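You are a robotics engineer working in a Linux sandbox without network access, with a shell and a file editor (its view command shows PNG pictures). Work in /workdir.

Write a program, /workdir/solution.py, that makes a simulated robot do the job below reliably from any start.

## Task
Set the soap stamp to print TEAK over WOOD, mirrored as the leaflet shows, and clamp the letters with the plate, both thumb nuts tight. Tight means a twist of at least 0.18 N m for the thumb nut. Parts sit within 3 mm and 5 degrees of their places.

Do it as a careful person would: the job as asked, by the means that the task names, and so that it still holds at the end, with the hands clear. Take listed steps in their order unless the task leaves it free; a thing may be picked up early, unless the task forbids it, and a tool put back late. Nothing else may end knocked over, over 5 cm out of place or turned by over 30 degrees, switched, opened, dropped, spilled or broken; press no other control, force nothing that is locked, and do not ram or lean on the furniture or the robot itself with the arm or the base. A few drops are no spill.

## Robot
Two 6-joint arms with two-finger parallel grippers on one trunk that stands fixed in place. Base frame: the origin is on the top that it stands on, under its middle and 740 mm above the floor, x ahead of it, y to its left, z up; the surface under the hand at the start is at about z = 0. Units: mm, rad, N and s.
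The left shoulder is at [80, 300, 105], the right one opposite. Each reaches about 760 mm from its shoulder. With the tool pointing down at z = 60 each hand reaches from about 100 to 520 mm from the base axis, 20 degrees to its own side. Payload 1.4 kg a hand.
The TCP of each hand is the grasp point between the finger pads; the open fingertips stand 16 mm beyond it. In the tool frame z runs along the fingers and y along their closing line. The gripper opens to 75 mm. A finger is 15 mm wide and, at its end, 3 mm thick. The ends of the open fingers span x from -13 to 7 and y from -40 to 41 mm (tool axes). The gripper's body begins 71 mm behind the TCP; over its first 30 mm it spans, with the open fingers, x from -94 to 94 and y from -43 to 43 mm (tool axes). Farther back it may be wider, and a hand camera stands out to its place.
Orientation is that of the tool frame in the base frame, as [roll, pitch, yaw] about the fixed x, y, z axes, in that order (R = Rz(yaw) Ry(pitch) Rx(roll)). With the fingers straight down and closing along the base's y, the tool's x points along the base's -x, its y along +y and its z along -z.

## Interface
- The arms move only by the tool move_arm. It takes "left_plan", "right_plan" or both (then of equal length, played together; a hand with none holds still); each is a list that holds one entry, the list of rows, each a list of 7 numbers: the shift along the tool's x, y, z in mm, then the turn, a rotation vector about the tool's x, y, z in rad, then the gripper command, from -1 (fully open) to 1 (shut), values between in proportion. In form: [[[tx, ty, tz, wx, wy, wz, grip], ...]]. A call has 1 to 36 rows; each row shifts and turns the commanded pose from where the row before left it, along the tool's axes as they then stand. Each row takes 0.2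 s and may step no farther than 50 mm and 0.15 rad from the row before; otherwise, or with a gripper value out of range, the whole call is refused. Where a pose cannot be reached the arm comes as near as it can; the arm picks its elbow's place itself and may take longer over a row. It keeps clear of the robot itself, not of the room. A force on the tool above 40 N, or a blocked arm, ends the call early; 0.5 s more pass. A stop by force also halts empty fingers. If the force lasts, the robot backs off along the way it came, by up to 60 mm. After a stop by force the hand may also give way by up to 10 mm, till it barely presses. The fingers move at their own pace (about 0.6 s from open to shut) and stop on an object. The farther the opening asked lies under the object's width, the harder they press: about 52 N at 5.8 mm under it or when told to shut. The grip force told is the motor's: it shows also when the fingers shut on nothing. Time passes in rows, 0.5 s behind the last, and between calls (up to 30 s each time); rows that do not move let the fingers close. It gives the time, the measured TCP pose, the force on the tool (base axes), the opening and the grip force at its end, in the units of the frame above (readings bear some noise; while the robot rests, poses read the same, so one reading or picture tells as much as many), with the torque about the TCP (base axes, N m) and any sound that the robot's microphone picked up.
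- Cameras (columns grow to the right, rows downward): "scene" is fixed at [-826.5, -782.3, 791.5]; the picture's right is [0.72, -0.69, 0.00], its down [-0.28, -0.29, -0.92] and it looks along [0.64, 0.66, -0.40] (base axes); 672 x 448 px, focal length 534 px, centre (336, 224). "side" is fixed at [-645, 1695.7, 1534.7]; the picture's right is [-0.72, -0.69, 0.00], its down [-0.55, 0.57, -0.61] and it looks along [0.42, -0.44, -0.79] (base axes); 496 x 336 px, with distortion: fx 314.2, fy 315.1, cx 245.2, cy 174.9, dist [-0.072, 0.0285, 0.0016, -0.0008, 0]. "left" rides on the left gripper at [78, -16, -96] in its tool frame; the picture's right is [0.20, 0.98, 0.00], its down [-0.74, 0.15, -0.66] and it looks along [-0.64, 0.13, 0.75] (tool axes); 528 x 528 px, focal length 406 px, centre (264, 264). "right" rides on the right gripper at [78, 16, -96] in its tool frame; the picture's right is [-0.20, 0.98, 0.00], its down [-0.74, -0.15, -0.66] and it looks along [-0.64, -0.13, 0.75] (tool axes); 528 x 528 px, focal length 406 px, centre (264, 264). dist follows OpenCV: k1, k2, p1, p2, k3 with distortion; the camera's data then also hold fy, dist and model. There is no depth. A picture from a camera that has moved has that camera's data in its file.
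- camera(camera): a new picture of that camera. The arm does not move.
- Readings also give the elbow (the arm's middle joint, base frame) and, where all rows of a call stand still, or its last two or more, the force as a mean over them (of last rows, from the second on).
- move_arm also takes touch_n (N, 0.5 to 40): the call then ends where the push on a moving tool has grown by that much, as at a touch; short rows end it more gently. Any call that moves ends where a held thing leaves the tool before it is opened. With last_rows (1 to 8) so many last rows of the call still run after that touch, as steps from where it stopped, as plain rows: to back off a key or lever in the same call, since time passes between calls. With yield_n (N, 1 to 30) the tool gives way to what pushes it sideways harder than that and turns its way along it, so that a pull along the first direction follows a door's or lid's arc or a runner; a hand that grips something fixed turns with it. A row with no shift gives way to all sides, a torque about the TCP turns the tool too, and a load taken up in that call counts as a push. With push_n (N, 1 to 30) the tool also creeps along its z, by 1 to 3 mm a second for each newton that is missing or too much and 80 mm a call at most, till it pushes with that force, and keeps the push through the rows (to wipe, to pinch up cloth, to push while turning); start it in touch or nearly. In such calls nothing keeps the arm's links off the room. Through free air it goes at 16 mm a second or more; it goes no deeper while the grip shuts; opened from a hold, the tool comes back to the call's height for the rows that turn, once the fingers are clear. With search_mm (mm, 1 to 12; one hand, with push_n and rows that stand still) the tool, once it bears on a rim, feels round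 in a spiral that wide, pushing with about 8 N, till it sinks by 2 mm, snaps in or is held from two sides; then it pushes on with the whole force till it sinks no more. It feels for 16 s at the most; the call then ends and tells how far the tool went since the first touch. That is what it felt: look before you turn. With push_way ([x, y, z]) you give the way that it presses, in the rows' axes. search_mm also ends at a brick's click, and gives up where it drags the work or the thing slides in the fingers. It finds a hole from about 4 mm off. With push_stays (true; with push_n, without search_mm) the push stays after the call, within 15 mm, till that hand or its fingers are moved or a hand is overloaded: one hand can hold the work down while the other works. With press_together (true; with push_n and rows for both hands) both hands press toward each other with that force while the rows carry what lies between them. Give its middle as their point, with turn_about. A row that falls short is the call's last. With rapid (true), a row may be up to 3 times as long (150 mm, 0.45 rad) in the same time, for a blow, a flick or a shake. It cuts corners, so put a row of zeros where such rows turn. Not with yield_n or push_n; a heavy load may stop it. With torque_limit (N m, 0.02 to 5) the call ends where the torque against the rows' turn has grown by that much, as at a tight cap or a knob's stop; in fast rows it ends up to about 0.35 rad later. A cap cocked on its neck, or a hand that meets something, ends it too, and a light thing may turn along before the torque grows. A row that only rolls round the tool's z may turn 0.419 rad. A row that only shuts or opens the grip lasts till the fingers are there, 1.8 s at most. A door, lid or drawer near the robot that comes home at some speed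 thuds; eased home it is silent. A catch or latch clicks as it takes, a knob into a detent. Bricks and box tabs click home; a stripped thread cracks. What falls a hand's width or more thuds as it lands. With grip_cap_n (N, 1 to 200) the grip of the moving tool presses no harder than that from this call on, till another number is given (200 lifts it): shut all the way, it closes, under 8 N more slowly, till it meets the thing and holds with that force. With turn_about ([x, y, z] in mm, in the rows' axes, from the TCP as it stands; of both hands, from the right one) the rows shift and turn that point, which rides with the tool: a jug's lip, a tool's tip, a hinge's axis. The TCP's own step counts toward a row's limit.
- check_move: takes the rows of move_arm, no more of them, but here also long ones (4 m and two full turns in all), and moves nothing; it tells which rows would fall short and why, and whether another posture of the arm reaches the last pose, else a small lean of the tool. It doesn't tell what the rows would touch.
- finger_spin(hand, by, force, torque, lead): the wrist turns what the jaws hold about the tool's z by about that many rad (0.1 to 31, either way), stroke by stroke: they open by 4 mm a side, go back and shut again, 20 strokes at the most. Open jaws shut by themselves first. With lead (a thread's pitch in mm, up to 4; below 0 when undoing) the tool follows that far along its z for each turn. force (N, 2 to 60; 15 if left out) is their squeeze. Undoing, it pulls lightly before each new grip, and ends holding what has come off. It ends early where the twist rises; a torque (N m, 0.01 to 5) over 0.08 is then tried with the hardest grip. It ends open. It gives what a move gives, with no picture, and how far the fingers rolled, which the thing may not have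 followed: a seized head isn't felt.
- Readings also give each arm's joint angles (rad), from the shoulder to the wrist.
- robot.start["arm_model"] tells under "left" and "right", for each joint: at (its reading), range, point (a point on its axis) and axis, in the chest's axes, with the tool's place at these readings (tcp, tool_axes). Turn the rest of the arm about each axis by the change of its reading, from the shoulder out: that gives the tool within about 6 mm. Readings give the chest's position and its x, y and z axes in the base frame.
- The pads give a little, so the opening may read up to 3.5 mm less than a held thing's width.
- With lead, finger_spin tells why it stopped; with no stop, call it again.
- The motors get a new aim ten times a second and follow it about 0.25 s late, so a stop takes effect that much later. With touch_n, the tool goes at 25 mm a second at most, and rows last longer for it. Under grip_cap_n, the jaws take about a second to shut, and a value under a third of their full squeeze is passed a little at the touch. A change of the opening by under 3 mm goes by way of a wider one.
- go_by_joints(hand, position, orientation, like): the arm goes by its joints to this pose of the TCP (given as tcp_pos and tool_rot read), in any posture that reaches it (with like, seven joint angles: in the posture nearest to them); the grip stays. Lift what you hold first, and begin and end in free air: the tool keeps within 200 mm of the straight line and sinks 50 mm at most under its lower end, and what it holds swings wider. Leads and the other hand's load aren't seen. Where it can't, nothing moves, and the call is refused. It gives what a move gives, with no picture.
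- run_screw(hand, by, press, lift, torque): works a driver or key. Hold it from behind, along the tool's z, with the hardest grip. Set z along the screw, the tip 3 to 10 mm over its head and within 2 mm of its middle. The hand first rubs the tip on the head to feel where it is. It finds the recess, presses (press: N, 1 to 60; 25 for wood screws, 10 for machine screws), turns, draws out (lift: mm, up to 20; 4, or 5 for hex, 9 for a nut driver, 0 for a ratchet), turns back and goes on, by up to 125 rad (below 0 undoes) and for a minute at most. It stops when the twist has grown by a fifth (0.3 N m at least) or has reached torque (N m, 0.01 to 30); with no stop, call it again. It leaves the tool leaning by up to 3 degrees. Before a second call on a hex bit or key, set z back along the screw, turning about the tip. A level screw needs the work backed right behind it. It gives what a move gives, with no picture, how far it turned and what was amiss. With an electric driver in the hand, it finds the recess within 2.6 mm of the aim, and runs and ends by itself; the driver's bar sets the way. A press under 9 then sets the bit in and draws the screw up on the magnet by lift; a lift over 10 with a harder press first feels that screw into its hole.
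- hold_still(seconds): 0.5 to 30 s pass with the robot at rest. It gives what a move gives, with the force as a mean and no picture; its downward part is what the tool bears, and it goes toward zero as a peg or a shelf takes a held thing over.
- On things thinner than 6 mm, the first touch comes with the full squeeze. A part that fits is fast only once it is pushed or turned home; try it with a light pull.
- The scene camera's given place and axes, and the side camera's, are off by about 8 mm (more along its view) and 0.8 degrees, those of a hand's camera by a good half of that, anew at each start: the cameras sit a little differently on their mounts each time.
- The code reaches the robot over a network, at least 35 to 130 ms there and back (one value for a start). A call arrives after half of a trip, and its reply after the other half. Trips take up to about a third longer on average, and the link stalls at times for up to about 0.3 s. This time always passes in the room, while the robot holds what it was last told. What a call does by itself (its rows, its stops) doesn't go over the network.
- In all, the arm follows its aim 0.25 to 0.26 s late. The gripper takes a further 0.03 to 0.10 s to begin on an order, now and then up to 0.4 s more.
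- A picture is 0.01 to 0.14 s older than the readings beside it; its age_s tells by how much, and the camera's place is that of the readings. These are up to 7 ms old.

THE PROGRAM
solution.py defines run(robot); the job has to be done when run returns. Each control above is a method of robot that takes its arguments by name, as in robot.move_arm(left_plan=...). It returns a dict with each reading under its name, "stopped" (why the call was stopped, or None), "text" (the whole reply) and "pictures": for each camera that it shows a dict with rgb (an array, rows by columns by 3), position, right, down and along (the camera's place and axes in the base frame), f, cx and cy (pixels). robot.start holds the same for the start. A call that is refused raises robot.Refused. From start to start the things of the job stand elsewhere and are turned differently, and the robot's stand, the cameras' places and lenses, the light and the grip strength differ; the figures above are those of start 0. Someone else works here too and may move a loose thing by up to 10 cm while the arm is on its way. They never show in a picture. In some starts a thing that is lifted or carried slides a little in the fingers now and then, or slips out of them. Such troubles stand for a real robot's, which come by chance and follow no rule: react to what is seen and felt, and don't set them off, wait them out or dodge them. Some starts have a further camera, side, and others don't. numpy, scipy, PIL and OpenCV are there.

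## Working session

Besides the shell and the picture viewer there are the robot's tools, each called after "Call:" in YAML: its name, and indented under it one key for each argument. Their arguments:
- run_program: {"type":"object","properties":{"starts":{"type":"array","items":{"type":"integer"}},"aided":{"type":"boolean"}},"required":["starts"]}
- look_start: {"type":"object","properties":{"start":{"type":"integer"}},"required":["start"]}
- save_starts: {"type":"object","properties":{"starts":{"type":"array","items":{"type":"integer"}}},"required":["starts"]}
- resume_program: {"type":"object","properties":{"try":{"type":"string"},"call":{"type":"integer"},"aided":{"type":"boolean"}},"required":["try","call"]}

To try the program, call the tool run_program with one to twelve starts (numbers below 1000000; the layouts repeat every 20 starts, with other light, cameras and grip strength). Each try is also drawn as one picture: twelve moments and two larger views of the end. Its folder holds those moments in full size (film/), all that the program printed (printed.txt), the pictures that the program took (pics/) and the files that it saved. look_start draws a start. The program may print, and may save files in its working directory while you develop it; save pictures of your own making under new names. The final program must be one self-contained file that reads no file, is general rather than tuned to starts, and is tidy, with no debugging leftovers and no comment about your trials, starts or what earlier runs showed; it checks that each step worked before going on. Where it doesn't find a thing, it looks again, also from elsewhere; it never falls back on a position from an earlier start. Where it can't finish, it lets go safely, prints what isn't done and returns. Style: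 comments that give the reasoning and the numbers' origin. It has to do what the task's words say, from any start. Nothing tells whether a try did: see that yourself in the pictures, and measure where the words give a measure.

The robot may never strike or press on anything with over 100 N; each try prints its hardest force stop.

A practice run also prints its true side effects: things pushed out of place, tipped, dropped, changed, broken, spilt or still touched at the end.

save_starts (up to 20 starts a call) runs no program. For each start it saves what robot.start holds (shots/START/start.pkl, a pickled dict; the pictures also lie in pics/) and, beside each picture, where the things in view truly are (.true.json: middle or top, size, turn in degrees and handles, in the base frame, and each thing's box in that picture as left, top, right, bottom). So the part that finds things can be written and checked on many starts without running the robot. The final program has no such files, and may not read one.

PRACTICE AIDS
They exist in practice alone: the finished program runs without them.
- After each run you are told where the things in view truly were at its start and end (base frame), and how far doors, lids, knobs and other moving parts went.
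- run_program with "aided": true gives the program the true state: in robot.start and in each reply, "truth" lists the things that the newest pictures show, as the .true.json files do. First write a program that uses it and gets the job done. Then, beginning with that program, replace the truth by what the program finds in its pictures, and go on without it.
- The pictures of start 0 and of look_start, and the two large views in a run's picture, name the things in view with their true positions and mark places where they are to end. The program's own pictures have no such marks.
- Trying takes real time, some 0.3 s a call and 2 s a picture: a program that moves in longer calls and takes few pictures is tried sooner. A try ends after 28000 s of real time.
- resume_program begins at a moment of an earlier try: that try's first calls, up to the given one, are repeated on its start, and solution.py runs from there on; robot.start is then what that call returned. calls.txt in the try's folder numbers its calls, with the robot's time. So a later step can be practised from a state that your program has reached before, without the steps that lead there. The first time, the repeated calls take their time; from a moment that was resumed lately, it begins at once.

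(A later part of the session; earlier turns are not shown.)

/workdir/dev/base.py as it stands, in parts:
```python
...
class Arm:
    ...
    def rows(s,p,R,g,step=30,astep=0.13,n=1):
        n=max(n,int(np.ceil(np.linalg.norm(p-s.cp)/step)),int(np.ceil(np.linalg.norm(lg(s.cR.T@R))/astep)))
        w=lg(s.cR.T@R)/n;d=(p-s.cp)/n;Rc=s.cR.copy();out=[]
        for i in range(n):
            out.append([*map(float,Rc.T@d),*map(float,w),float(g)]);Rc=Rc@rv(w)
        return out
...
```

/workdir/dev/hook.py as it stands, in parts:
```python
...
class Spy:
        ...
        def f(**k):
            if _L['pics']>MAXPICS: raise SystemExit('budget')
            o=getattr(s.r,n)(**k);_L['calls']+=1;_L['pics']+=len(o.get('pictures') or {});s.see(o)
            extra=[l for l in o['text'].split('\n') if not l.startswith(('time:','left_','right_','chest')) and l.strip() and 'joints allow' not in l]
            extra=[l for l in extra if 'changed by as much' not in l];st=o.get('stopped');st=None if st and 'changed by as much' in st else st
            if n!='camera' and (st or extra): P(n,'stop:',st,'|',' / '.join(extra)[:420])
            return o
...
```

```bash
cd /workdir; for s in 4 5 6 7; do echo "== $s"; grep -E "RESULT" runs/010_start$s/log.txt | awk '{printf "%s:%s/%s/%s ", $5,substr($6,1,1),$9,$11}'; echo; grep -E "SETBACK|STATE|calib rms|stop:|END" runs/010_start$s/log.txt | cut -c1-220 | head -24; done
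```

```text
== 4
T:T/35.0/5 T:T/35.0/6 T:F/35.0/7 T:T/35.0/7 T:F/35.0/7 T:F/35.0/7 T:T/35.0/7 T:F/35.0/7 T:F/35.0/7 T:F/35.0/7 T:F/35.0/6 T:T/35.0/5 E:T/35.0/4 E:T/34.0/2 E:T/34.0/1 A:T/35.0/2 A:T/35.0/3 A:T/35.0/3 K:T/35.0/3 K:T/35.0/3 K:T/34.0/3 W:F/42.0/4 W:T/35.0/4 W:F/42.0/5 W:T/35.0/4 W:F/42.0/5 W:T/35.0/4 O:F/43.0/4 O:T/35.0/5 O:T/35.0/6 O:T/35.0/5 O:T/35.0/5 O:T/35.0/5 D:F/42.0/6 D:T/35.0/6 D:F/43.0/6 D:T/35.0/7 
[c53 p26 t98] calib rms 0.82 [400.33  67.19] -90.84 [-0.2  0.3 -0.   0.   0.6 -0.1  1.3 -0.9 -1.9 -0.2 -0.4  0. ] [ 0.9  0.1  0.5 -2.3  1.2  2.  -1.3  0.9 -0.4  0.2 -0.4 -0. ]
[c53 p26 t98] STATE survey at call 53
[c517 p155 t949] END real 1439 cpu 44
== 5
T:F/42.0/2 T:T/35.0/3 T:T/35.0/4 E:T/35.0/3 E:T/35.0/3 E:T/35.0/3 A:T/35.0/2 A:T/35.0/3 A:T/35.0/3 K:T/35.0/3 K:T/35.0/4 K:T/35.0/3 W:F/42.0/5 W:F/42.0/6 W:T/35.0/4 O:T/35.0/4 O:T/35.0/4 O:T/35.0/5 O:T/43.0/8 O:T/43.0/11 O:T/43.0/11 D:T/35.0/4 D:T/35.0/5 D:T/35.0/6 
[c52 p26 t93] calib rms 0.96 [337.38 -33.25] -90.62 [-1.   1.  -0.5  3.1 -1.7  1.3  1.9 -3.2 -4.1 -0.3 -0.7 -0.3] [ 0.7  0.9  0.6 -0.6 -1.6  1.1 -1.9  3.2 -1.5  0.4 -1.1  0.3]
[c52 p26 t93] STATE survey at call 52
[c285 p93 t513] SETBACK the holder is not made out
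[c409 p127 t722] STATE letters at call 409
[c409 p127 t722] END real 1018 cpu 33
== 6
T:F/42.0/3 T:T/35.0/4 T:T/35.0/4 E:T/35.0/2 E:T/35.0/3 E:T/35.0/3 A:F/42.0/1 A:T/35.0/2 A:T/35.0/3 K:T/35.0/3 K:T/35.0/3 K:T/35.0/2 W:T/35.0/7 W:T/35.0/7 W:T/35.0/7 O:T/35.0/3 O:T/37.0/3 O:F/42.0/5 O:F/42.0/6 O:T/37.0/5 O:F/42.0/6 O:T/37.0/5 O:T/43.0/9 O:T/43.0/9 O:T/41.0/10 D:T/35.0/3 D:T/35.0/4 D:T/35.0/5 
[c53 p26 t102] calib rms 0.99 [393.98 -33.3 ] -91.06 [-1.7  0.1  0.4  1.9 -2.3  2.4  3.2 -1.7 -0.8 -0.1 -0.4 -0.2] [ 1.2 -0.3  0.9 -2.6  0.2 -0.2 -3.2  1.7 -0.4  0.1 -0.2  0.2]
[c53 p26 t102] STATE survey at call 53
[c269 p88 t500] SETBACK that pose is out of reach
[c421 p129 t782] STATE letters at call 421
[c421 p129 t782] END real 1140 cpu 38
== 7
T:F/43.0/2 T:T/35.0/3 T:T/35.0/3 E:T/35.0/4 E:T/35.0/3 E:T/35.0/2 A:T/34.0/2 A:T/35.0/3 A:T/35.0/4 K:T/35.0/2 K:T/35.0/3 K:T/35.0/3 
[c52 p26 t93] calib rms 0.98 [339.63  12.89] -91.0 [-0.1  0.7  0.6  2.   2.1 -0.5  0.6 -0.6 -3.1 -0.2 -1.1 -0.1] [ 0.4  0.9 -0.2  0.3 -1.6  1.1 -0.6  0.6 -3.9  0.3 -0.9  0.1]
[c52 p26 t93] STATE survey at call 52
[c159 p63 t334] move_arm stop: stopped in row 9 (left hand): the held thing left the tool; the commanded pose is now the measured one | stopped in row 9 (left hand): the held thing left the tool; the commanded pose is no
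[c159 p63 t334] SETBACK stopped in row 9 (left hand): the held thing left the tool; the commanded pose is now the measured one
[c219 p83 t456] SETBACK it lies otherwise than it seemed to
[c356 p122 t700] move_arm stop: stopped in row 14 (left hand): the held thing left the tool; the commanded pose is now the measured one | stopped in row 14 (left hand): the held thing left the tool; the commanded pose is
[c356 p122 t700] SETBACK stopped in row 14 (left hand): the held thing left the tool; the commanded pose is now the measured one
[c372 p128 t744] SETBACK no hand can take it
[c380 p131 t768] SETBACK no hand can take it
[c385 p133 t780] move_arm stop: None | left hand out of reach, approached as far as the arm can: row 16 (row 16: the arm would meet the robot's body; short by 1.0 mm and 0.07 rad)
[c459 p166 t974] SETBACK no hand can take it
[c511 p189 t1106] move_arm stop: None | right hand out of reach, approached as far as the arm can: row 7 (row 7: the arm would meet the robot's body; short by 7.0 mm and 0.0 rad)
[c512 p189 t1107] move_arm stop: None | right hand out of reach, approached as far as the arm can: row 3 (row 3: the arm would meet the robot's body; short by 2.0 mm and 0.052 rad)
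[c513 p189 t1108] move_arm stop: None | right hand out of reach, approached as far as the arm can: row 2 (row 2: the arm would meet the robot's body; short by 3.0 mm and 0.035 rad)
[c542 p202 t1180] SETBACK it is not where it was
[c610 p234 t1349] SETBACK it is not where it was
[c613 p235 t1361] move_arm stop: None | left hand out of reach, approached as far as the arm can: row 15 (row 15: the arm would meet the robot's body; short by 4.0 mm and 0.105 rad)
[c614 p235 t1363] move_arm stop: None | left hand out of reach, approached as far as the arm can: row 3 (row 3: the arm would meet the robot's body; short by 1.0 mm and 0.052 rad)
[c627 p240 t1403] SETBACK no hand can take it
[c630 p241 t1415] move_arm stop: None | left hand out of reach, approached as far as the arm can: row 12 (row 12: the arm would meet the robot's body; short by 9.0 mm and 0.07 rad)
[c633 p242 t1424] move_arm stop: None | left hand out of reach, approached as far as the arm can: row 26 (row 26: the arm would meet the robot's body; short by 7.0 mm and 0.0 rad)
[c700 p274 t1580] SETBACK it lies otherwise than it seemed to
[c700 p274 t1580] END real 1717 cpu 109
```

```bash
cd /workdir; grep -E "fit hold|over|touch|slid|down \[|RESULT|grip w|direct" runs/010_start4/log.txt | cut -d']' -f2- | cut -c1-110 | sed -n 1,60p
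```

```text
   grip w 14.3 miss [-0.26  0.8   0.03] [ 0.09 -0.36  0.09] f [1.1 0.7 0.3]
   fit hold 0.92 49 [-1.25 -0.65  0.15] [ 0.36 -0.52 -0.06]
   fit hold 0.75 38 [-0.35  0.06 -0.19] [ 0.93 -0.36 -0.39]
      left direct grip [-0.  -3.  35.7] z [ 0.    0.14 -0.99] joints [ 52.  37.  72.  65.  85. -25.] cpu 19
   grip w 14.3 miss [-0.66  0.64  1.31] [-0.26  0.29 -0.02] f [ 1.2 -1.2  1.7]
   fit hold 0.59 39 [ 1.24 -0.35  0.64] [ 0.43 -0.6  -0.  ]
   fit hold 0.81 55 [ 0.38 -0.04  0.1 ] [ 0.77 -0.42 -0.22]
   fit holder 0.90 152 [-0.17  0.6   0.44] [-0.16 -0.38 -0.03]
     over [1.07 1.82 5.18] f [1.05 3.61 0.6 ]
     touch [ 2.35  3.51 -4.23] f [0.79 1.6  2.6 ]
     slid [-0.4   1.76 -4.54] f [-0.05 -3.3  -0.71]
     down [ 1.71  3.53 -6.12] f [ 0.86  1.08 11.  ]
 RESULT T True t z 35.0 tilt 5
   fit hold 0.85 47 [-0.42 -0.04  0.23] [0.16 0.52 0.15]
   fit holder 0.93 155 [-0.33  1.18  0.3 ] [-0.26 -0.3   0.14]
     over [3.6  2.54 3.84] f [-1.47 -2.12 -0.1 ]
     touch [3.49 3.79 0.94] f [ 1.12  2.77 10.01]
     slid [-0.95  1.54  0.51] f [2.08 1.92 0.9 ]
     down [ 0.81  3.32 -4.57] f [-1.27 -1.63  2.2 ]
 RESULT T True t z 35.0 tilt 6
   fit hold 0.80 44 [-0.11 -0.   -0.  ] [-0.04  0.31  0.09]
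   fit holder 0.93 156 [-1.01  1.26  0.26] [-0.29 -0.29  0.19]
     over [1.91 2.85 3.64] f [0.09 0.7  0.3 ]
     touch [ 2.6   4.26 -4.14] f [1.98 2.51 2.3 ]
     slid [ 0.02  2.19 -4.3 ] f [ 0.83 -2.59 -0.12]
     down [ 2.11  3.9  -5.76] f [ 1.14  0.96 10.9 ]
 RESULT T False t z 35.0 tilt 7
   fit hold 0.85 50 [-0.11 -0.    0.08] [0.11 0.15 0.09]
   fit holder 0.94 158 [-0.79  1.07  0.3 ] [-0.29 -0.31  0.13]
     over [2.7  3.88 5.3 ] f [0.19 1.3  0.81]
     touch [4.22 4.46 1.13] f [-1.26  0.93 10.11]
     slid [-0.32  1.79  1.14] f [ 1.11 -0.69 -0.01]
     down [ 1.61  3.29 -4.34] f [1.5  2.69 5.31]
 RESULT T True t z 35.0 tilt 7
   fit hold 0.88 45 [-0.03  0.03 -0.03] [0.03 0.14 0.24]
   fit holder 0.92 155 [-0.82  1.41  0.33] [-0.26 -0.36  0.17]
     over [2.31 2.5  3.74] f [0.19 1.2  0.3 ]
     touch [ 2.47  4.04 -3.64] f [0.47 2.8  0.31]
     slid [-0.41  2.02 -3.4 ] f [-1.16 -4.6  -2.31]
     down [ 1.8   3.67 -5.53] f [-0.43 -2.14  7.49]
 RESULT T False t z 35.0 tilt 7
   fit hold 0.87 45 [-0.11 -0.13  0.21] [0.05 0.49 0.11]
   fit holder 0.93 157 [-0.82  1.66  0.66] [-0.19 -0.37  0.18]
     over [0.99 2.83 4.95] f [2.55 4.73 0.2 ]
     touch [ 2.35  4.59 -3.98] f [1.26 4.11 1.11]
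     slid [-0.59  2.39 -2.74] f [-0.66 -3.61 -0.71]
     down [ 1.84  4.21 -5.61] f [-0.74 -1.93  6.6 ]
 RESULT T False t z 35.0 tilt 7
   fit hold 0.89 48 [-0.07 -0.04  0.01] [-0.03  0.14  0.23]
   fit holder 0.92 158 [-0.59  1.27  0.13] [-0.33 -0.3   0.18]
     over [3.99 3.35 5.12] f [-0.78 -1.51 -0.1 ]
     touch [3.82 3.93 1.26] f [-0.37  1.73 10.61]
     slid [-0.78  1.36  1.6 ] f [1.69 1.31 1.5 ]
     down [ 1.01  3.11 -3.94] f [-1.56 -3.12  0.79]
 RESULT T True t z 35.0 tilt 7
   fit hold 0.86 36 [-0.14  0.1  -0.1 ] [ 0.03  0.13 -0.04]
   fit holder 0.95 154 [-0.81  1.63  0.43] [-0.17 -0.4   0.13]
     over [3.26 2.57 5.09] f [-0.97 -3.01 -1.2 ]
     touch [ 2.15  4.26 -3.19] f [1.78 3.12 2.2 ]
     slid [-0.54  2.38 -2.82] f [ 0.13 -3.29 -2.01]
```

```bash
cd /workdir; grep -E "fit hold|over|touch|slid|down \[|RESULT|grip w|direct" runs/010_start5/log.txt | cut -d']' -f2- | cut -c1-110 | awk '/RESULT K/{k++} k>=3' | sed -n 1,80p
```

```text
 RESULT K True k z 35.0 tilt 3
      left direct grip [-1.5  0.  36. ] z [ 0.  0. -1.] joints [ -3.   6. 117.  57.  91.  41.] cpu 25
   grip w 13.1 miss [ 0.46 -0.83  1.26] [-0.26 -0.02  0.34] f [0.  0.2 2.2]
   fit hold 0.92 48 [-0.68  0.3  -0.3 ] [-0.04  0.7  -0.64]
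   fit hold 0.87 52 [ 0.22  0.52 -0.59] [-0.43  0.14  0.43]
   fit holder 0.78 94 [-0.9   0.89  0.36] [-0.21  0.13  0.16]
     over [2.   3.   3.17] f [-1.49 -0.81 -1.31]
     touch [ 2.13  2.76 -3.23] f [-2.3  -2.14  6.29]
     slid [ 1.69  1.96 -3.01] f [2.48 1.21 4.01]
     down [-0.55  2.68 -3.93] f [ 1.08 -1.14 14.  ]
 RESULT W False w z 42.0 tilt 5
   fit hold 0.88 52 [ 0.1  -0.33 -0.02] [-0.79 -0.33 -0.4 ]
   fit holder 0.85 88 [-1.23  1.86 -0.01] [-0.05  0.1   0.32]
     over [3.1  3.6  4.57] f [-0.9 -0.4 -0.3]
     touch [ 1.94  2.52 -2.44] f [2.19 1.11 5.4 ]
     slid [ 1.18  1.01 -2.38] f [1.39 1.81 1.7 ]
     down [-0.61  1.89 -3.49] f [-0.21 -1.91 10.8 ]
 RESULT W False w z 42.0 tilt 6
   fit hold 0.88 53 [-0.11  0.16  0.2 ] [ 0.42  0.05 -0.09]
   fit holder 0.79 99 [-1.01  1.47 -0.01] [-0.11  0.11  0.3 ]
     over [1.94 2.91 6.23] f [ 0.09  1.   -0.1 ]
     touch [ 1.82  3.31 -2.15] f [ 0.39 -0.11  6.5 ]
     slid [ 0.61  0.53 -2.38] f [2.59 1.71 2.81]
     down [-0.35  0.82 -7.99] f [-2.   -1.02  2.19]
 RESULT W True w z 35.0 tilt 4
      right direct grip [ 1.5  0.  36. ] z [ 0.  0. -1.] joints [  19.    6.  117.   54.   91. -105.] cpu 26
   grip w 13.0 miss [0.19 0.07 0.32] [0.07 0.21 0.04] f [-1.8  0.8 -0.4]
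   fit hold 0.82 61 [-0.01 -1.55  0.32] [1.01 0.99 0.26]
   fit hold 0.89 62 [-0.06 -0.22 -0.1 ] [-0.2   1.74 -0.05]
   fit holder 0.60 49 [1.44 0.01 1.49] [-0.14 -0.42 -0.04]
   fit hold 0.82 61 [ 0.25  0.31 -0.23] [-0.01 -1.7  -0.15]
      right direct grip [ 1.5  0.  36. ] z [ 0.  0. -1.] joints [ 79.  29.  84.  62.  91. -41.] cpu 28
   grip w 13.1 miss [-0.93 -1.3  -0.3 ] [-0.03  0.09  0.08] f [-1.2 -1.4 -1.1]
   fit hold 0.74 48 [-0.14 -0.42  0.43] [-0.15  1.25 -0.31]
   fit hold 0.87 52 [-0.1  -0.1   0.24] [0.07 1.28 0.13]
   fit holder 0.67 55 [ 0.63 -0.02  0.06] [-0.52  0.02  0.67]
     over [3.15 3.7  3.96] f [-1.2   0.61 -1.29]
     touch [ 3.09  3.57 -1.9 ] f [-1.5   0.84  6.71]
     slid [-2.21  0.43 -1.27] f [2.1  0.5  0.21]
     down [-0.33  2.51 -9.05] f [ 0.6  -0.33  2.8 ]
 RESULT O True o z 35.0 tilt 4
   fit hold 0.79 34 [ 0.27  0.94 -0.35] [0.01 0.08 0.15]
   fit holder 0.86 69 [ 0.33 -0.5   1.58] [ 0.33 -0.71 -0.16]
     over [2.67 2.08 3.54] f [-1.21 -0.02 -0.79]
     touch [ 2.33  3.1  -3.53] f [-0.65 -0.59  3.61]
     slid [-1.7   0.72 -3.82] f [ 2.8  -0.06 -0.43]
     down [  0.05   2.53 -10.36] f [-1.65  0.2   4.12]
 RESULT O True o z 35.0 tilt 4
   fit hold 0.83 35 [0.06 0.05 0.1 ] [-0.14 -1.61  0.05]
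   fit holder 0.71 77 [ 0.07 -0.97  1.3 ] [ 0.72 -0.8  -0.01]
     over [3.07 0.92 3.03] f [ 0.59 -0.61 -1.  ]
     touch [ 2.63  3.09 -3.16] f [-0.26 -1.08  2.12]
     slid [-0.81  1.06 -3.2 ] f [ 1.59  0.91 -0.23]
     down [ 0.75  2.97 -9.79] f [ 0.54 -0.86  2.5 ]
 RESULT O True o z 35.0 tilt 5
      right direct grip [ 1.5  0.  36. ] z [ 0.  0. -1.] joints [ 35.  28.  87.  62.  91. -87.] cpu 29
   grip w 13.0 miss [ 0.59 -0.75  1.71] [-0.03  0.2  -0.22] f [-2.  -0.8  0.3]
   fit hold 0.86 65 [ 0.12 -0.75 -0.18] [ 0.53  2.14 -0.44]
   fit hold 0.85 67 [ 0.21 -0.15 -0.23] [-0.    0.1   0.35]
   fit holder 0.62 49 [0.64 0.86 0.57] [-0.59 -0.17 -0.07]
     over [2.73 3.97 3.77] f [-1.2   0.29 -0.19]
     touch [ 2.16  3.49 -3.59] f [-2.99  0.49  7.41]
     slid [-1.2   0.14 -3.65] f [ 0.7  -0.39 -0.01]
     down [ -0.81   1.93 -10.56] f [-2.09  0.33  4.21]
 RESULT O True o z 43.0 tilt 8
   fit hold 0.85 62 [0.23 0.09 0.03] [ 0.1  -2.92 -0.14]
   fit holder 0.91 68 [ 0.11 -0.9   1.41] [ 0.03 -0.68 -0.23]
     over [2.47 2.95 5.27] f [-0.5  -0.51 -0.79]
     touch [ 2.4   2.76 -3.63] f [-0.11 -0.1  -0.7 ]
     slid [-1.26  1.13 -4.04] f [ 0.65  2.91 -0.91]
     down [  0.41   2.82 -11.23] f [ 0.75 -0.59  3.09]
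 RESULT O True o z 43.0 tilt 11
   fit hold 0.84 62 [-0.15  0.14  0.23] [ 0.12 -0.08  0.03]
   fit holder 0.70 78 [ 0.08 -0.39  0.31] [-0.38 -0.36  0.06]
     over [3.71 2.18 3.09] f [-0.4  0.2 -0.4]
     touch [ 2.92  3.16 -3.03] f [-0.59 -0.32  1.9 ]
     slid [-1.45  0.69 -3.03] f [ 3.19  0.83 -0.51]
     down [ 0.38  2.4  -9.93] f [-1.08  0.36  4.31]
 RESULT O True o z 43.0 tilt 11
      right direct grip [-1.5  0.  36. ] z [ 0.  0. -1.] joints [-13.   8. 114.  55.  92.   5.] cpu 31
```

```bash
cd /workdir; cat > dev/z1.py <<'E'
import re,sys,numpy as np
np.set_printoptions(precision=1,suppress=True)
def arr(s): return [np.array(x.split(),float) for x in re.findall(r'\[([-\d. e]+)\]',s.split(']',1)[1])]
for run in sys.argv[1:]:
    L=open(f'runs/{run}/log.txt').read().split('\n');rows=[]
    for l in L:
        if ' take ' in l and 'd=' in l: tz=arr(l)[2]
        if ' direct grip' in l: side=l.split()[3];g=arr(l)[0]
        if 'grip w' in l: hold=np.zeros(3);rot=np.zeros(3);rows=[]
        if 'fit hold ' in l: hold+=arr(l)[0];rot+=arr(l)[1]
        if 'fit holder' in l: hd=arr(l)[0]
        if ' touch ' in l: t,f=arr(l)
        if ' slid ' in l: s,fs=arr(l)
        if ' down [' in l: d,fd=arr(l)
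        if 'RESULT' in l:
            rows.append(1)
            if len(rows)<=2: print(run[-1],l.split()[4],side[0],'g',g[:2],'take',tz,'hold',hold,rot,'holder',hd,'touch %.1f f%.0f'%(t[2],f[2]),'slid',s[:2],'down',d,'f%.0f'%fd[2],l.split()[8])
E
python3 dev/z1.py 010_start4 010_start5 010_start6 010_start7
```

```text
4 T l g [-0. -3.] take [1.7 1.4 1.4] hold [ 1.6 -0.4  0.7] [ 1.2 -1.  -0.2] holder [-0.2  0.6  0.4] touch -4.2 f3 slid [-0.4  1.8] down [ 1.7  3.5 -6.1] f11 35.0
4 T l g [-0. -3.] take [1.7 1.4 1.4] hold [ 1.2 -0.4  1. ] [ 1.4 -0.5 -0.1] holder [-0.3  1.2  0.3] touch 0.9 f10 slid [-0.9  1.5] down [ 0.8  3.3 -4.6] f2 35.0
4 E l g [-7.5  0. ] take [ 1.4 -1.  -2.5] hold [-1.4  0.8  1.3] [-0.   0.   0.3] holder [-0.   1.2  0. ] touch -1.7 f7 slid [-1.4 -0.2] down [ 0.7  1.  -7.9] f8 35.0
4 E l g [-7.5  0. ] take [ 1.4 -1.  -2.5] hold [-0.8  0.8  1.2] [-0.8 -1.7 -0. ] holder [-0.7  2.1  0.4] touch -2.2 f9 slid [-0.2  0.3] down [ 1.2  1.5 -9.1] f10 34.0
4 A l g [-6.  0.] take [ 1.9 -0.4 -1.1] hold [-0.2 -0.5 -0.1] [-0.7  0.7  0.2] holder [-0.7  1.3  0.2] touch -2.4 f3 slid [-0.2 -0.3] down [ 0.9  0.8 -8.8] f8 35.0
4 A l g [-6.  0.] take [ 1.9 -0.4 -1.1] hold [ 0.1 -0.2 -0.4] [-1.   0.7  0.1] holder [-0.9  2.2  0.5] touch -2.6 f5 slid [ 0. -0.] down [ 0.9  0.7 -9.4] f6 35.0
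4 K l g [-6.  0.] take [ 0.6 -0.2 -1.8] hold [-0.9  1.5  0.6] [-0.1  0.8  0. ] holder [-0.6  1.4 -0. ] touch -1.9 f6 slid [-0.8 -0.1] down [ 0.8  1.  -8.4] f8 35.0
4 K l g [-6.  0.] take [ 0.6 -0.2 -1.8] hold [-0.8  1.7  0.6] [-0.3  0.7  0. ] holder [-1.4  2.   0.4] touch -2.5 f8 slid [0.1 0.2] down [ 0.8  0.8 -9.3] f7 35.0
4 W l g [-3.  0.] take [ 1.4  0.4 -0.9] hold [0.3 0.6 0.1] [-1.1 -0.3 -0.9] holder [-0.3  2.1 -0.2] touch -2.9 f4 slid [0.5 2.4] down [-0.1  2.2 -4. ] f13 42.0
4 W l g [-3.  0.] take [ 1.4  0.4 -0.9] hold [-0.   0.6  0.5] [-0.9  0.5 -0.9] holder [-0.6  2.7 -0.5] touch -2.0 f8 slid [1.  0.1] down [ 1.8 -0.6 -8.7] f4 35.0
4 O l g [ 5.8 -0. ] take [ 2.2 -2.4 -2.8] hold [ 0.6 -0.4  0.4] [ 0.1 -1.2  0.2] holder [-1.4  1.8  0.1] touch -1.6 f4 slid [-1.9 -0.7] down [ 0.2 -1.2 -2.9] f11 43.0
4 O l g [ 5.8 -0. ] take [ 2.2 -2.4 -2.8] hold [ 0.4 -0.5  0.4] [ 0.8 -1.7  0.1] holder [-0.9  2.1  0.3] touch -3.1 f4 slid [1.9 0.4] down [ 2.7  0.8 -9.7] f2 35.0
4 O r g [ 2.8 -0. ] take [ 3.1 -0.3 -0.6] hold [0.4 0.2 0.6] [-1.1  1.   0.1] holder [-0.8  0.7  1. ] touch -2.8 f6 slid [ 1.3 -1.1] down [ 2.2  0.2 -8.7] f6 35.0
4 O r g [ 2.8 -0. ] take [ 3.1 -0.3 -0.6] hold [0.7 0.2 0.9] [-0.7  1.6  0.3] holder [-1.   0.  -0.2] touch -3.2 f-1 slid [ 1.7 -0.3] down [ 1.8  0.2 -7.8] f8 35.0
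4 D r g [ 2.8 -0. ] take [ 4.   1.4 -1.1] hold [0.7 2.  0.9] [-0.7  1.7  1.2] holder [-1.2  0.9  0.5] touch -1.0 f6 slid [2.1 0.2] down [ 3.2  1.9 -1.2] f9 42.0
4 D r g [ 2.8 -0. ] take [ 4.   1.4 -1.1] hold [0.6 1.9 0.9] [-1.2  1.9  1.1] holder [-1.6  0.   0.3] touch -4.6 f1 slid [ 2.5 -0.2] down [ 2.8  0.2 -7.9] f6 35.0
5 T r g [ 3. -0.] take [ 0.9 -1.4 -0.6] hold [-0.2  0.2  1.5] [-0.6 -0.3  0.9] holder [-0.  -1.2 -0.1] touch -0.9 f8 slid [-1.9 -1.6] down [-1.3 -2.3 -1.1] f16 42.0
5 T r g [ 3. -0.] take [ 0.9 -1.4 -0.6] hold [-0.5 -0.7  1.3] [-1.1 -0.   1. ] holder [ 0.3 -1.5 -0.2] touch -1.0 f8 slid [0.5 0.2] down [ 1.  -1.4 -7.3] f4 35.0
5 E l g [-6.  0.] take [ 0.6  1.5 -1.2] hold [-0.5  0.2  0.8] [-0.4  0.5 -0.3] holder [ 0.3 -0.8  0.6] touch -2.6 f6 slid [-0.8 -1.8] down [ 0.5 -0.7 -9. ] f2 35.0
5 E l g [-6.  0.] take [ 0.6  1.5 -1.2] hold [-0.5 -0.1  0.9] [-0.3 -0.  -0.4] holder [-0.9  0.7  1. ] touch -5.1 f-1 slid [0.6 0.1] down [ 1.4  1.2 -9.9] f7 35.0
5 A l g [-6.  0.] take [-1.   0.9 -0.8] hold [-1.  -0.6  0.4] [-0.6 -0.3 -0.2] holder [ 0.3 -0.6  0.6] touch -1.5 f8 slid [-1.9 -1.6] down [-0.7  0.1 -8.5] f4 35.0
5 A l g [-6.  0.] take [-1.   0.9 -0.8] hold [-0.8 -0.3 -0.1] [-0.5  0.4 -0.4] holder [-0.9  1.1  0.6] touch -5.1 f-1 slid [-0.1  0.1] down [ 0.4  1.  -9.3] f9 35.0
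5 K l g [-6.  0.] take [ 0.1 -0.6 -2.1] hold [-0.1  1.   1.1] [-0.7  0.9  0.6] holder [ 0.1 -0.6  0.2] touch -2.2 f7 slid [-1.1 -1.9] down [ 0.3 -0.1 -9.4] f8 35.0
5 K l g [-6.  0.] take [ 0.1 -0.6 -2.1] hold [-0.1  0.8  1.1] [-0.6  0.9  0.7] holder [-1.4  1.3  0.4] touch -3.1 f1 slid [ 0.5 -0.1] down [ 1.9  1.4 -9.4] f4 35.0
5 W l g [-1.5  0. ] take [ 0.7 -0.3  0.3] hold [-0.5  0.8 -0.9] [-0.5  0.8 -0.2] holder [-0.9  0.9  0.4] touch -3.2 f6 slid [1.7 2. ] down [-0.6  2.7 -3.9] f14 42.0
5 W l g [-1.5  0. ] take [ 0.7 -0.3  0.3] hold [-0.4  0.5 -0.9] [-1.3  0.5 -0.6] holder [-1.2  1.9 -0. ] touch -2.4 f5 slid [1.2 1. ] down [-0.6  1.9 -3.5] f11 42.0
5 O r g [1.5 0. ] take [ 0.1  0.7 -1.5] hold [-0.2 -0.5  0.7] [-0.1  2.5 -0.2] holder [ 0.6 -0.   0.1] touch -1.9 f7 slid [-2.2  0.4] down [-0.3  2.5 -9.1] f3 35.0
5 O r g [1.5 0. ] take [ 0.1  0.7 -1.5] hold [0.  0.4 0.3] [-0.1  2.6 -0. ] holder [ 0.3 -0.5  1.6] touch -3.5 f4 slid [-1.7  0.7] down [  0.1   2.5 -10.4] f4 35.0
5 O r g [1.5 0. ] take [ 1.1  0.4 -2.8] hold [ 0.3 -0.9 -0.4] [ 0.5  2.2 -0.1] holder [0.6 0.9 0.6] touch -3.6 f7 slid [-1.2  0.1] down [ -0.8   1.9 -10.6] f4 43.0
5 O r g [1.5 0. ] take [ 1.1  0.4 -2.8] hold [ 0.6 -0.8 -0.4] [ 0.6 -0.7 -0.2] holder [ 0.1 -0.9  1.4] touch -3.6 f-1 slid [-1.3  1.1] down [  0.4   2.8 -11.2] f3 43.0
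5 D r g [-1.5  0. ] take [ 1.2 -2.1 -0.8] hold [-0.4  0.8  1.1] [-0.3  0.1  0.6] holder [1.  0.9 0.1] touch -1.4 f7 slid [-0.9 -0.9] down [ 0.8  1.1 -7.4] f3 35.0
5 D r g [-1.5  0. ] take [ 1.2 -2.1 -0.8] hold [-0.5  0.7  1.2] [-0.6  0.5  0.6] holder [ 0.4 -0.5 -0.1] touch -0.8 f9 slid [-0.8  0.5] down [ 1.   2.3 -7. ] f5 35.0
6 T r g [ 4.5 -0. ] take [ 0.9 -1.2 -0.1] hold [1.  0.8 0.8] [-0.2  0.8  0.1] holder [-0.2 -0.7  0.6] touch -1.1 f9 slid [1.6 2.3] down [ 1.8  1.9 -1.5] f16 42.0
6 T r g [ 4.5 -0. ] take [ 0.9 -1.2 -0.1] hold [0.9 0.2 0.9] [-0.8  1.3  0.8] holder [-0.9 -0.9  0.6] touch -0.7 f6 slid [ 1.5 -0. ] down [ 3.1 -0.5 -7.1] f5 35.0
6 E l g [-5.8  0. ] take [-2.2  0.8 -1.2] hold [ 0.6 -0.6 -0.1] [-0.  -2.4  1.2] holder [0.8 0.3 0.7] touch -0.7 f7 slid [-2.4 -2.2] down [-0.5  0.3 -7.4] f1 35.0
6 E l g [-5.8  0. ] take [-2.2  0.8 -1.2] hold [ 0.6 -0.8 -0.1] [ 0.3 -2.6  1.4] holder [-0.5  2.3  0.7] touch -0.8 f7 slid [-1.5 -0.1] down [ 0.5  1.9 -7.5] f3 35.0
6 A l g [-7.5  0. ] take [-2.4 -0.6  0.3] hold [0.7 0.2 0.3] [-0.3  0.3  0.4] holder [0.3 0.6 0.4] touch -0.8 f6 slid [-1.1 -2.1] down [ 1.3 -0.1 -0.9] f13 42.0
6 A l g [-7.5  0. ] take [-2.4 -0.6  0.3] hold [ 1.5  0.1 -0.6] [0.3 0.2 0.9] holder [-0.5  2.   0.4] touch -1.5 f7 slid [-1.1 -0.6] down [ 1.2  1.5 -7.9] f6 35.0
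6 K l g [-7.5  0. ] take [-1.8  0.5 -1.2] hold [-0.9 -0.5  0.5] [-0.4  0.2 -0. ] holder [-0.7  1.5  0.1] touch -0.2 f7 slid [-2.4 -1.2] down [ 0.   0.8 -6.4] f2 35.0
6 K l g [-7.5  0. ] take [-1.8  0.5 -1.2] hold [-0.6 -0.8  0.6] [-0.5 -1.2  0.1] holder [-0.6  1.9  0.4] touch -0.2 f9 slid [-1.8 -0.8] down [ 0.2  1.5 -6.6] f4 35.0
6 W l g [-0. -3.] take [ 3.6 -1.3 -4.3] hold [-0.3 -0.   1. ] [-3.2 -1.2  0.8] holder [-1.4  1.9  0.1] touch -3.5 f0 slid [1.9 0.8] down [ 1.1  1.8 -9.9] f2 35.0
6 W l g [-0. -3.] take [ 3.6 -1.3 -4.3] hold [-0.3 -0.4  0.8] [-3.  -1.1  0.7] holder [-1.8  2.3 -0. ] touch -4.4 f2 slid [2.1 1.4] down [  1.9   0.3 -10.2] f3 35.0
6 O l g [-4.5  0. ] take [-2.  -0.8 -1.5] hold [-0.  -0.5  0.5] [-0.4 -0.1 -0. ] holder [-0.3  0.4  0.1] touch -0.8 f7 slid [0.8 0.9] down [-0.2  2.3 -7.2] f3 35.0
6 O l g [-4.5  0. ] take [-0.1  0.  -4.8] hold [0.5 0.  0.7] [-0.7 -1.  -0.4] holder [-0.2  0.5  0.9] touch -4.1 f2 slid [1.4 2. ] down [ 0.6  2.6 -8.9] f5 37.0
6 O l g [-4.5  0. ] take [-0.1  0.  -4.8] hold [ 0.4 -0.   0.9] [-0.8 -0.2 -0.2] holder [-1.4  2.4  0.4] touch -3.7 f3 slid [2.2 2. ] down [ 1.   2.7 -4.7] f11 42.0
6 O r g [ 0. -0.] take [ 2.8 -2.8 -2.3] hold [0.5 0.9 1. ] [-1.1 -0.7  0.4] holder [0.9 1.4 0.6] touch -3.7 f4 slid [-2.4 -0.4] down [ -0.8   1.  -10.3] f-0 43.0
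6 O r g [ 0. -0.] take [ 2.8 -2.8 -2.3] hold [1.1 0.3 1.8] [-1.7 -1.6  0.9] holder [-0.8  0.1 -0. ] touch -2.2 f6 slid [-0.3  0. ] down [ 1.1  1.4 -8.9] f1 43.0
6 D r g [ 0. -0.] take [-0.1  0.5 -2.1] hold [-1.6  0.2  0.7] [-0.5 -1.9  0.9] holder [-0.3  0.4  0.5] touch -4.3 f-0 slid [-0.9 -0.1] down [ 0.7  1.7 -9.7] f1 35.0
6 D r g [ 0. -0.] take [-0.1  0.5 -2.1] hold [-1.5  0.2  0.9] [-0.9 -1.7  0.4] holder [-0.9  0.2  0.6] touch -3.9 f-0 slid [-0.5  0.1] down [ 0.9  1.3 -9.5] f1 35.0
7 T r g [ 4.5 -0. ] take [ 0.7 -1.8 -0.2] hold [ 1.1 -0.9 -0.6] [ 0.8  0.4 -0.4] holder [-0.2  0.2  0.4] touch 6.3 f21 slid [-1.9 -1.2] down [-0.8 -0.5  6.8] f20 43.0
7 T r g [ 4.5 -0. ] take [ 0.7 -1.8 -0.2] hold [ -0.4   0.6 -10.3] [0.3 0.7 0.2] holder [-0.7 -0.3  1.1] touch -2.5 f5 slid [-0.4 -0.1] down [ 0.1 -0.1 -9.4] f6 35.0
7 E l g [-6.  0.] take [ 0.8  0.9 -1.6] hold [-0.5 -0.   0.1] [-0.   1.4  0.4] holder [ 0.7 -0.4 -0. ] touch -2.2 f5 slid [-1.9 -2.1] down [-0.5 -0.5 -8.4] f4 35.0
7 E l g [-6.  0.] take [ 0.8  0.9 -1.6] hold [-0.1 -0.1 -0.4] [-0.2  0.4  0.3] holder [-0.1  0.6 -0.2] touch -2.2 f6 slid [-1.  -0.9] down [ 0.1  0.2 -8.9] f5 35.0
7 A r g [ 2.8 -0. ] take [ 2.3  0.5 -2.9] hold [-1.  -0.3  1.1] [-1.1  0.1  1.3] holder [-0.3  0.7  0.9] touch -2.8 f4 slid [-0.4 -0.1] down [-1.3  0.1 -9.6] f4 34.0
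7 A r g [ 2.8 -0. ] take [ 2.3  0.5 -2.9] hold [-0.6 -0.5  1.5] [-0.6  0.5  1.7] holder [-0.9 -0.   0.9] touch -2.1 f5 slid [-0.  -0.7] down [-0.  -0.6 -8.7] f4 35.0
7 K r g [ 2.8 -0. ] take [ 2.7 -0.6 -0.9] hold [0.1 1.2 0. ] [-0.7  0.3  0.9] holder [-1.1  0.4  0.8] touch -2.3 f6 slid [-1.3 -0.4] down [-1.  -0.3 -9.4] f5 35.0
7 K r g [ 2.8 -0. ] take [ 2.7 -0.6 -0.9] hold [-0.1  1.   0.1] [-0.8  1.1  1. ] holder [-1.1  0.   1.1] touch -2.6 f4 slid [-0.4 -1.2] down [-0.9 -0.4 -9.3] f5 35.0
```

```bash
cd /workdir; tail -42 runs/010_start4/log.txt | cut -c1-170 | grep -v "^    [ ~^]*$"; grep -n -B12 "out of reach" runs/010_start6/log.txt | cut -c1-170
```

```text
[c506 p152 t929] RESULT D False d z 43.0 tilt 6
[c509 p153 t933]   fit hold 0.81 63 [ 0.04 -0.05 -0.01] [-0.25 -0.05  0.08]
[c509 p153 t933]   fit holder 0.74 40 [-1.39 -0.1  -0.26] [ 0.03 -0.16 -0.16]
[c510 p153 t936]     over [3.01 2.63 3.44] f [-2.91  0.65 -0.09]
[c511 p153 t937]     touch [ 4.28  3.17 -3.77] f [ 1.42 -0.78  0.6 ]
[c512 p153 t940]     slid [ 2.05 -0.04 -3.89] f [ 3.92 -1.03 -0.61]
[c513 p153 t945]   LAG right [ 1.4  -3.5   5.64] [ 0.54  0.83 -0.45] [ 1.2 -0.4  8.7]
[c513 p153 t945]     down [ 3.    0.78 -7.26] f [0.4  1.21 8.7 ]
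[c514 p154 t945] RESULT D True d z 35.0 tilt 7
[c517 p155 t949]   fit hold 0.80 59 [ 0.03 -0.01 -0.02] [ 0.01 -0.07 -0.49]
[c517 p155 t949] Traceback (most recent call last):
  File "solution.py", line 1834, in run
    try: _run(Spy(robot))
  File "solution.py", line 1744, in run
    job.persist(job.set_letter, job.letter_goal(pocket), pocket)
  File "solution.py", line 1636, in persist
    return step(goal, *arguments)
  File "solution.py", line 1704, in set_letter
    if self.insert(arm, pocket, self.see_holder(arm, shot), pocket.halves[choice]):
  File "solution.py", line 1849, in _insert
    shot=arm.shoot();self.check_hold(arm,shot);holder=self.see_holder(arm,shot)
  File "solution.py", line 1685, in see_holder
    fit = fit_shape(shot, HOLDER, guess, weights(2, 2, 2, 0.012, 0.012, 0.012), 14, shot.open_view(covering), restarts=6)
  File "solution.py", line 415, in fit_shape
    best = align(shot, matcher, guess, guess, trust, coarse + [(4, True)] * (reach >= 4) + fine)
  File "solution.py", line 387, in align
    matches = matcher(frame, reach, folds)
  File "solution.py", line 411, in matcher
    return match_edges(shot, shape, frame, view, within, folds)
  File "solution.py", line 359, in match_edges
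    wanted = (outline & (folds | ~rim) | fold & folds) & shot.look_up(view, shot.project(frame, points))
  File "solution.py", line 314, in look_up
    return mask[row, column]
IndexError: index -9223372036854775808 is out of bounds for axis 0 with size 528

[c517 p155 t949] END real 1439 cpu 44
181-[c253 p83 t473]   take O 1.23 w4.5 [-3.68  0.47  2.91] [ 0.05 -0.16 -0.37] | true  o  d=[-2.3 -1.  -1.2] yaw 49.0 tilt 0
182-[c255 p84 t474]   take O 1.25 w4.7 [-3.29  0.37  2.31] [-0.15 -0.1  -0.06] | true  o  d=[-2.  -0.7 -1.8] yaw 49.0 tilt 0
183-[c257 p85 t476]   take O 1.26 w4.5 [-3.35  0.32  2.59] [-0.07 -0.16 -0.32] | true  o  d=[-2.  -0.8 -1.5] yaw 49.0 tilt 0
184-[c260 p85 t481]   grip w 12.9 miss [0.6  0.67 0.22] [-0.43 -0.18  0.24] f [ 1.2 -0.1  1.9]
185-[c262 p86 t482]   fit hold 0.81 35 [ 0.1  -0.66  0.24] [-0.01 -0.22 -0.24]
186-[c264 p87 t489]   fit hold 0.77 20 [-0.12  0.14  0.23] [-0.37  0.08  0.23]
187-[c264 p87 t489]   fit holder 0.61 72 [-0.33  0.37  0.12] [-0.8  -0.04 -0.54]
188-[c265 p87 t491]     over [2.6  3.77 5.27] f [-1.24 -2.32 -1.23]
189-[c266 p87 t493]     touch [ 2.55  3.8  -0.75] f [1.06 1.43 7.42]
190-[c267 p87 t495]     slid [ 0.78  0.92 -2.08] f [ 4.48  4.34 -0.54]
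191-[c268 p87 t500]     down [-0.19  2.26 -7.22] f [-2.37 -0.9   2.69]
192-[c269 p88 t500] RESULT O True o z 35.0 tilt 3
193:[c269 p88 t500] SETBACK that pose is out of reach
```

```bash
cd /workdir; sed -n '/c150 /,$p' runs/010_start7/log.txt | grep -vE " (over|touch|slid|RESULT) | down \[|fit holder|LAG" | cut -c1-190 | head -90
```

```text
(no output)
```

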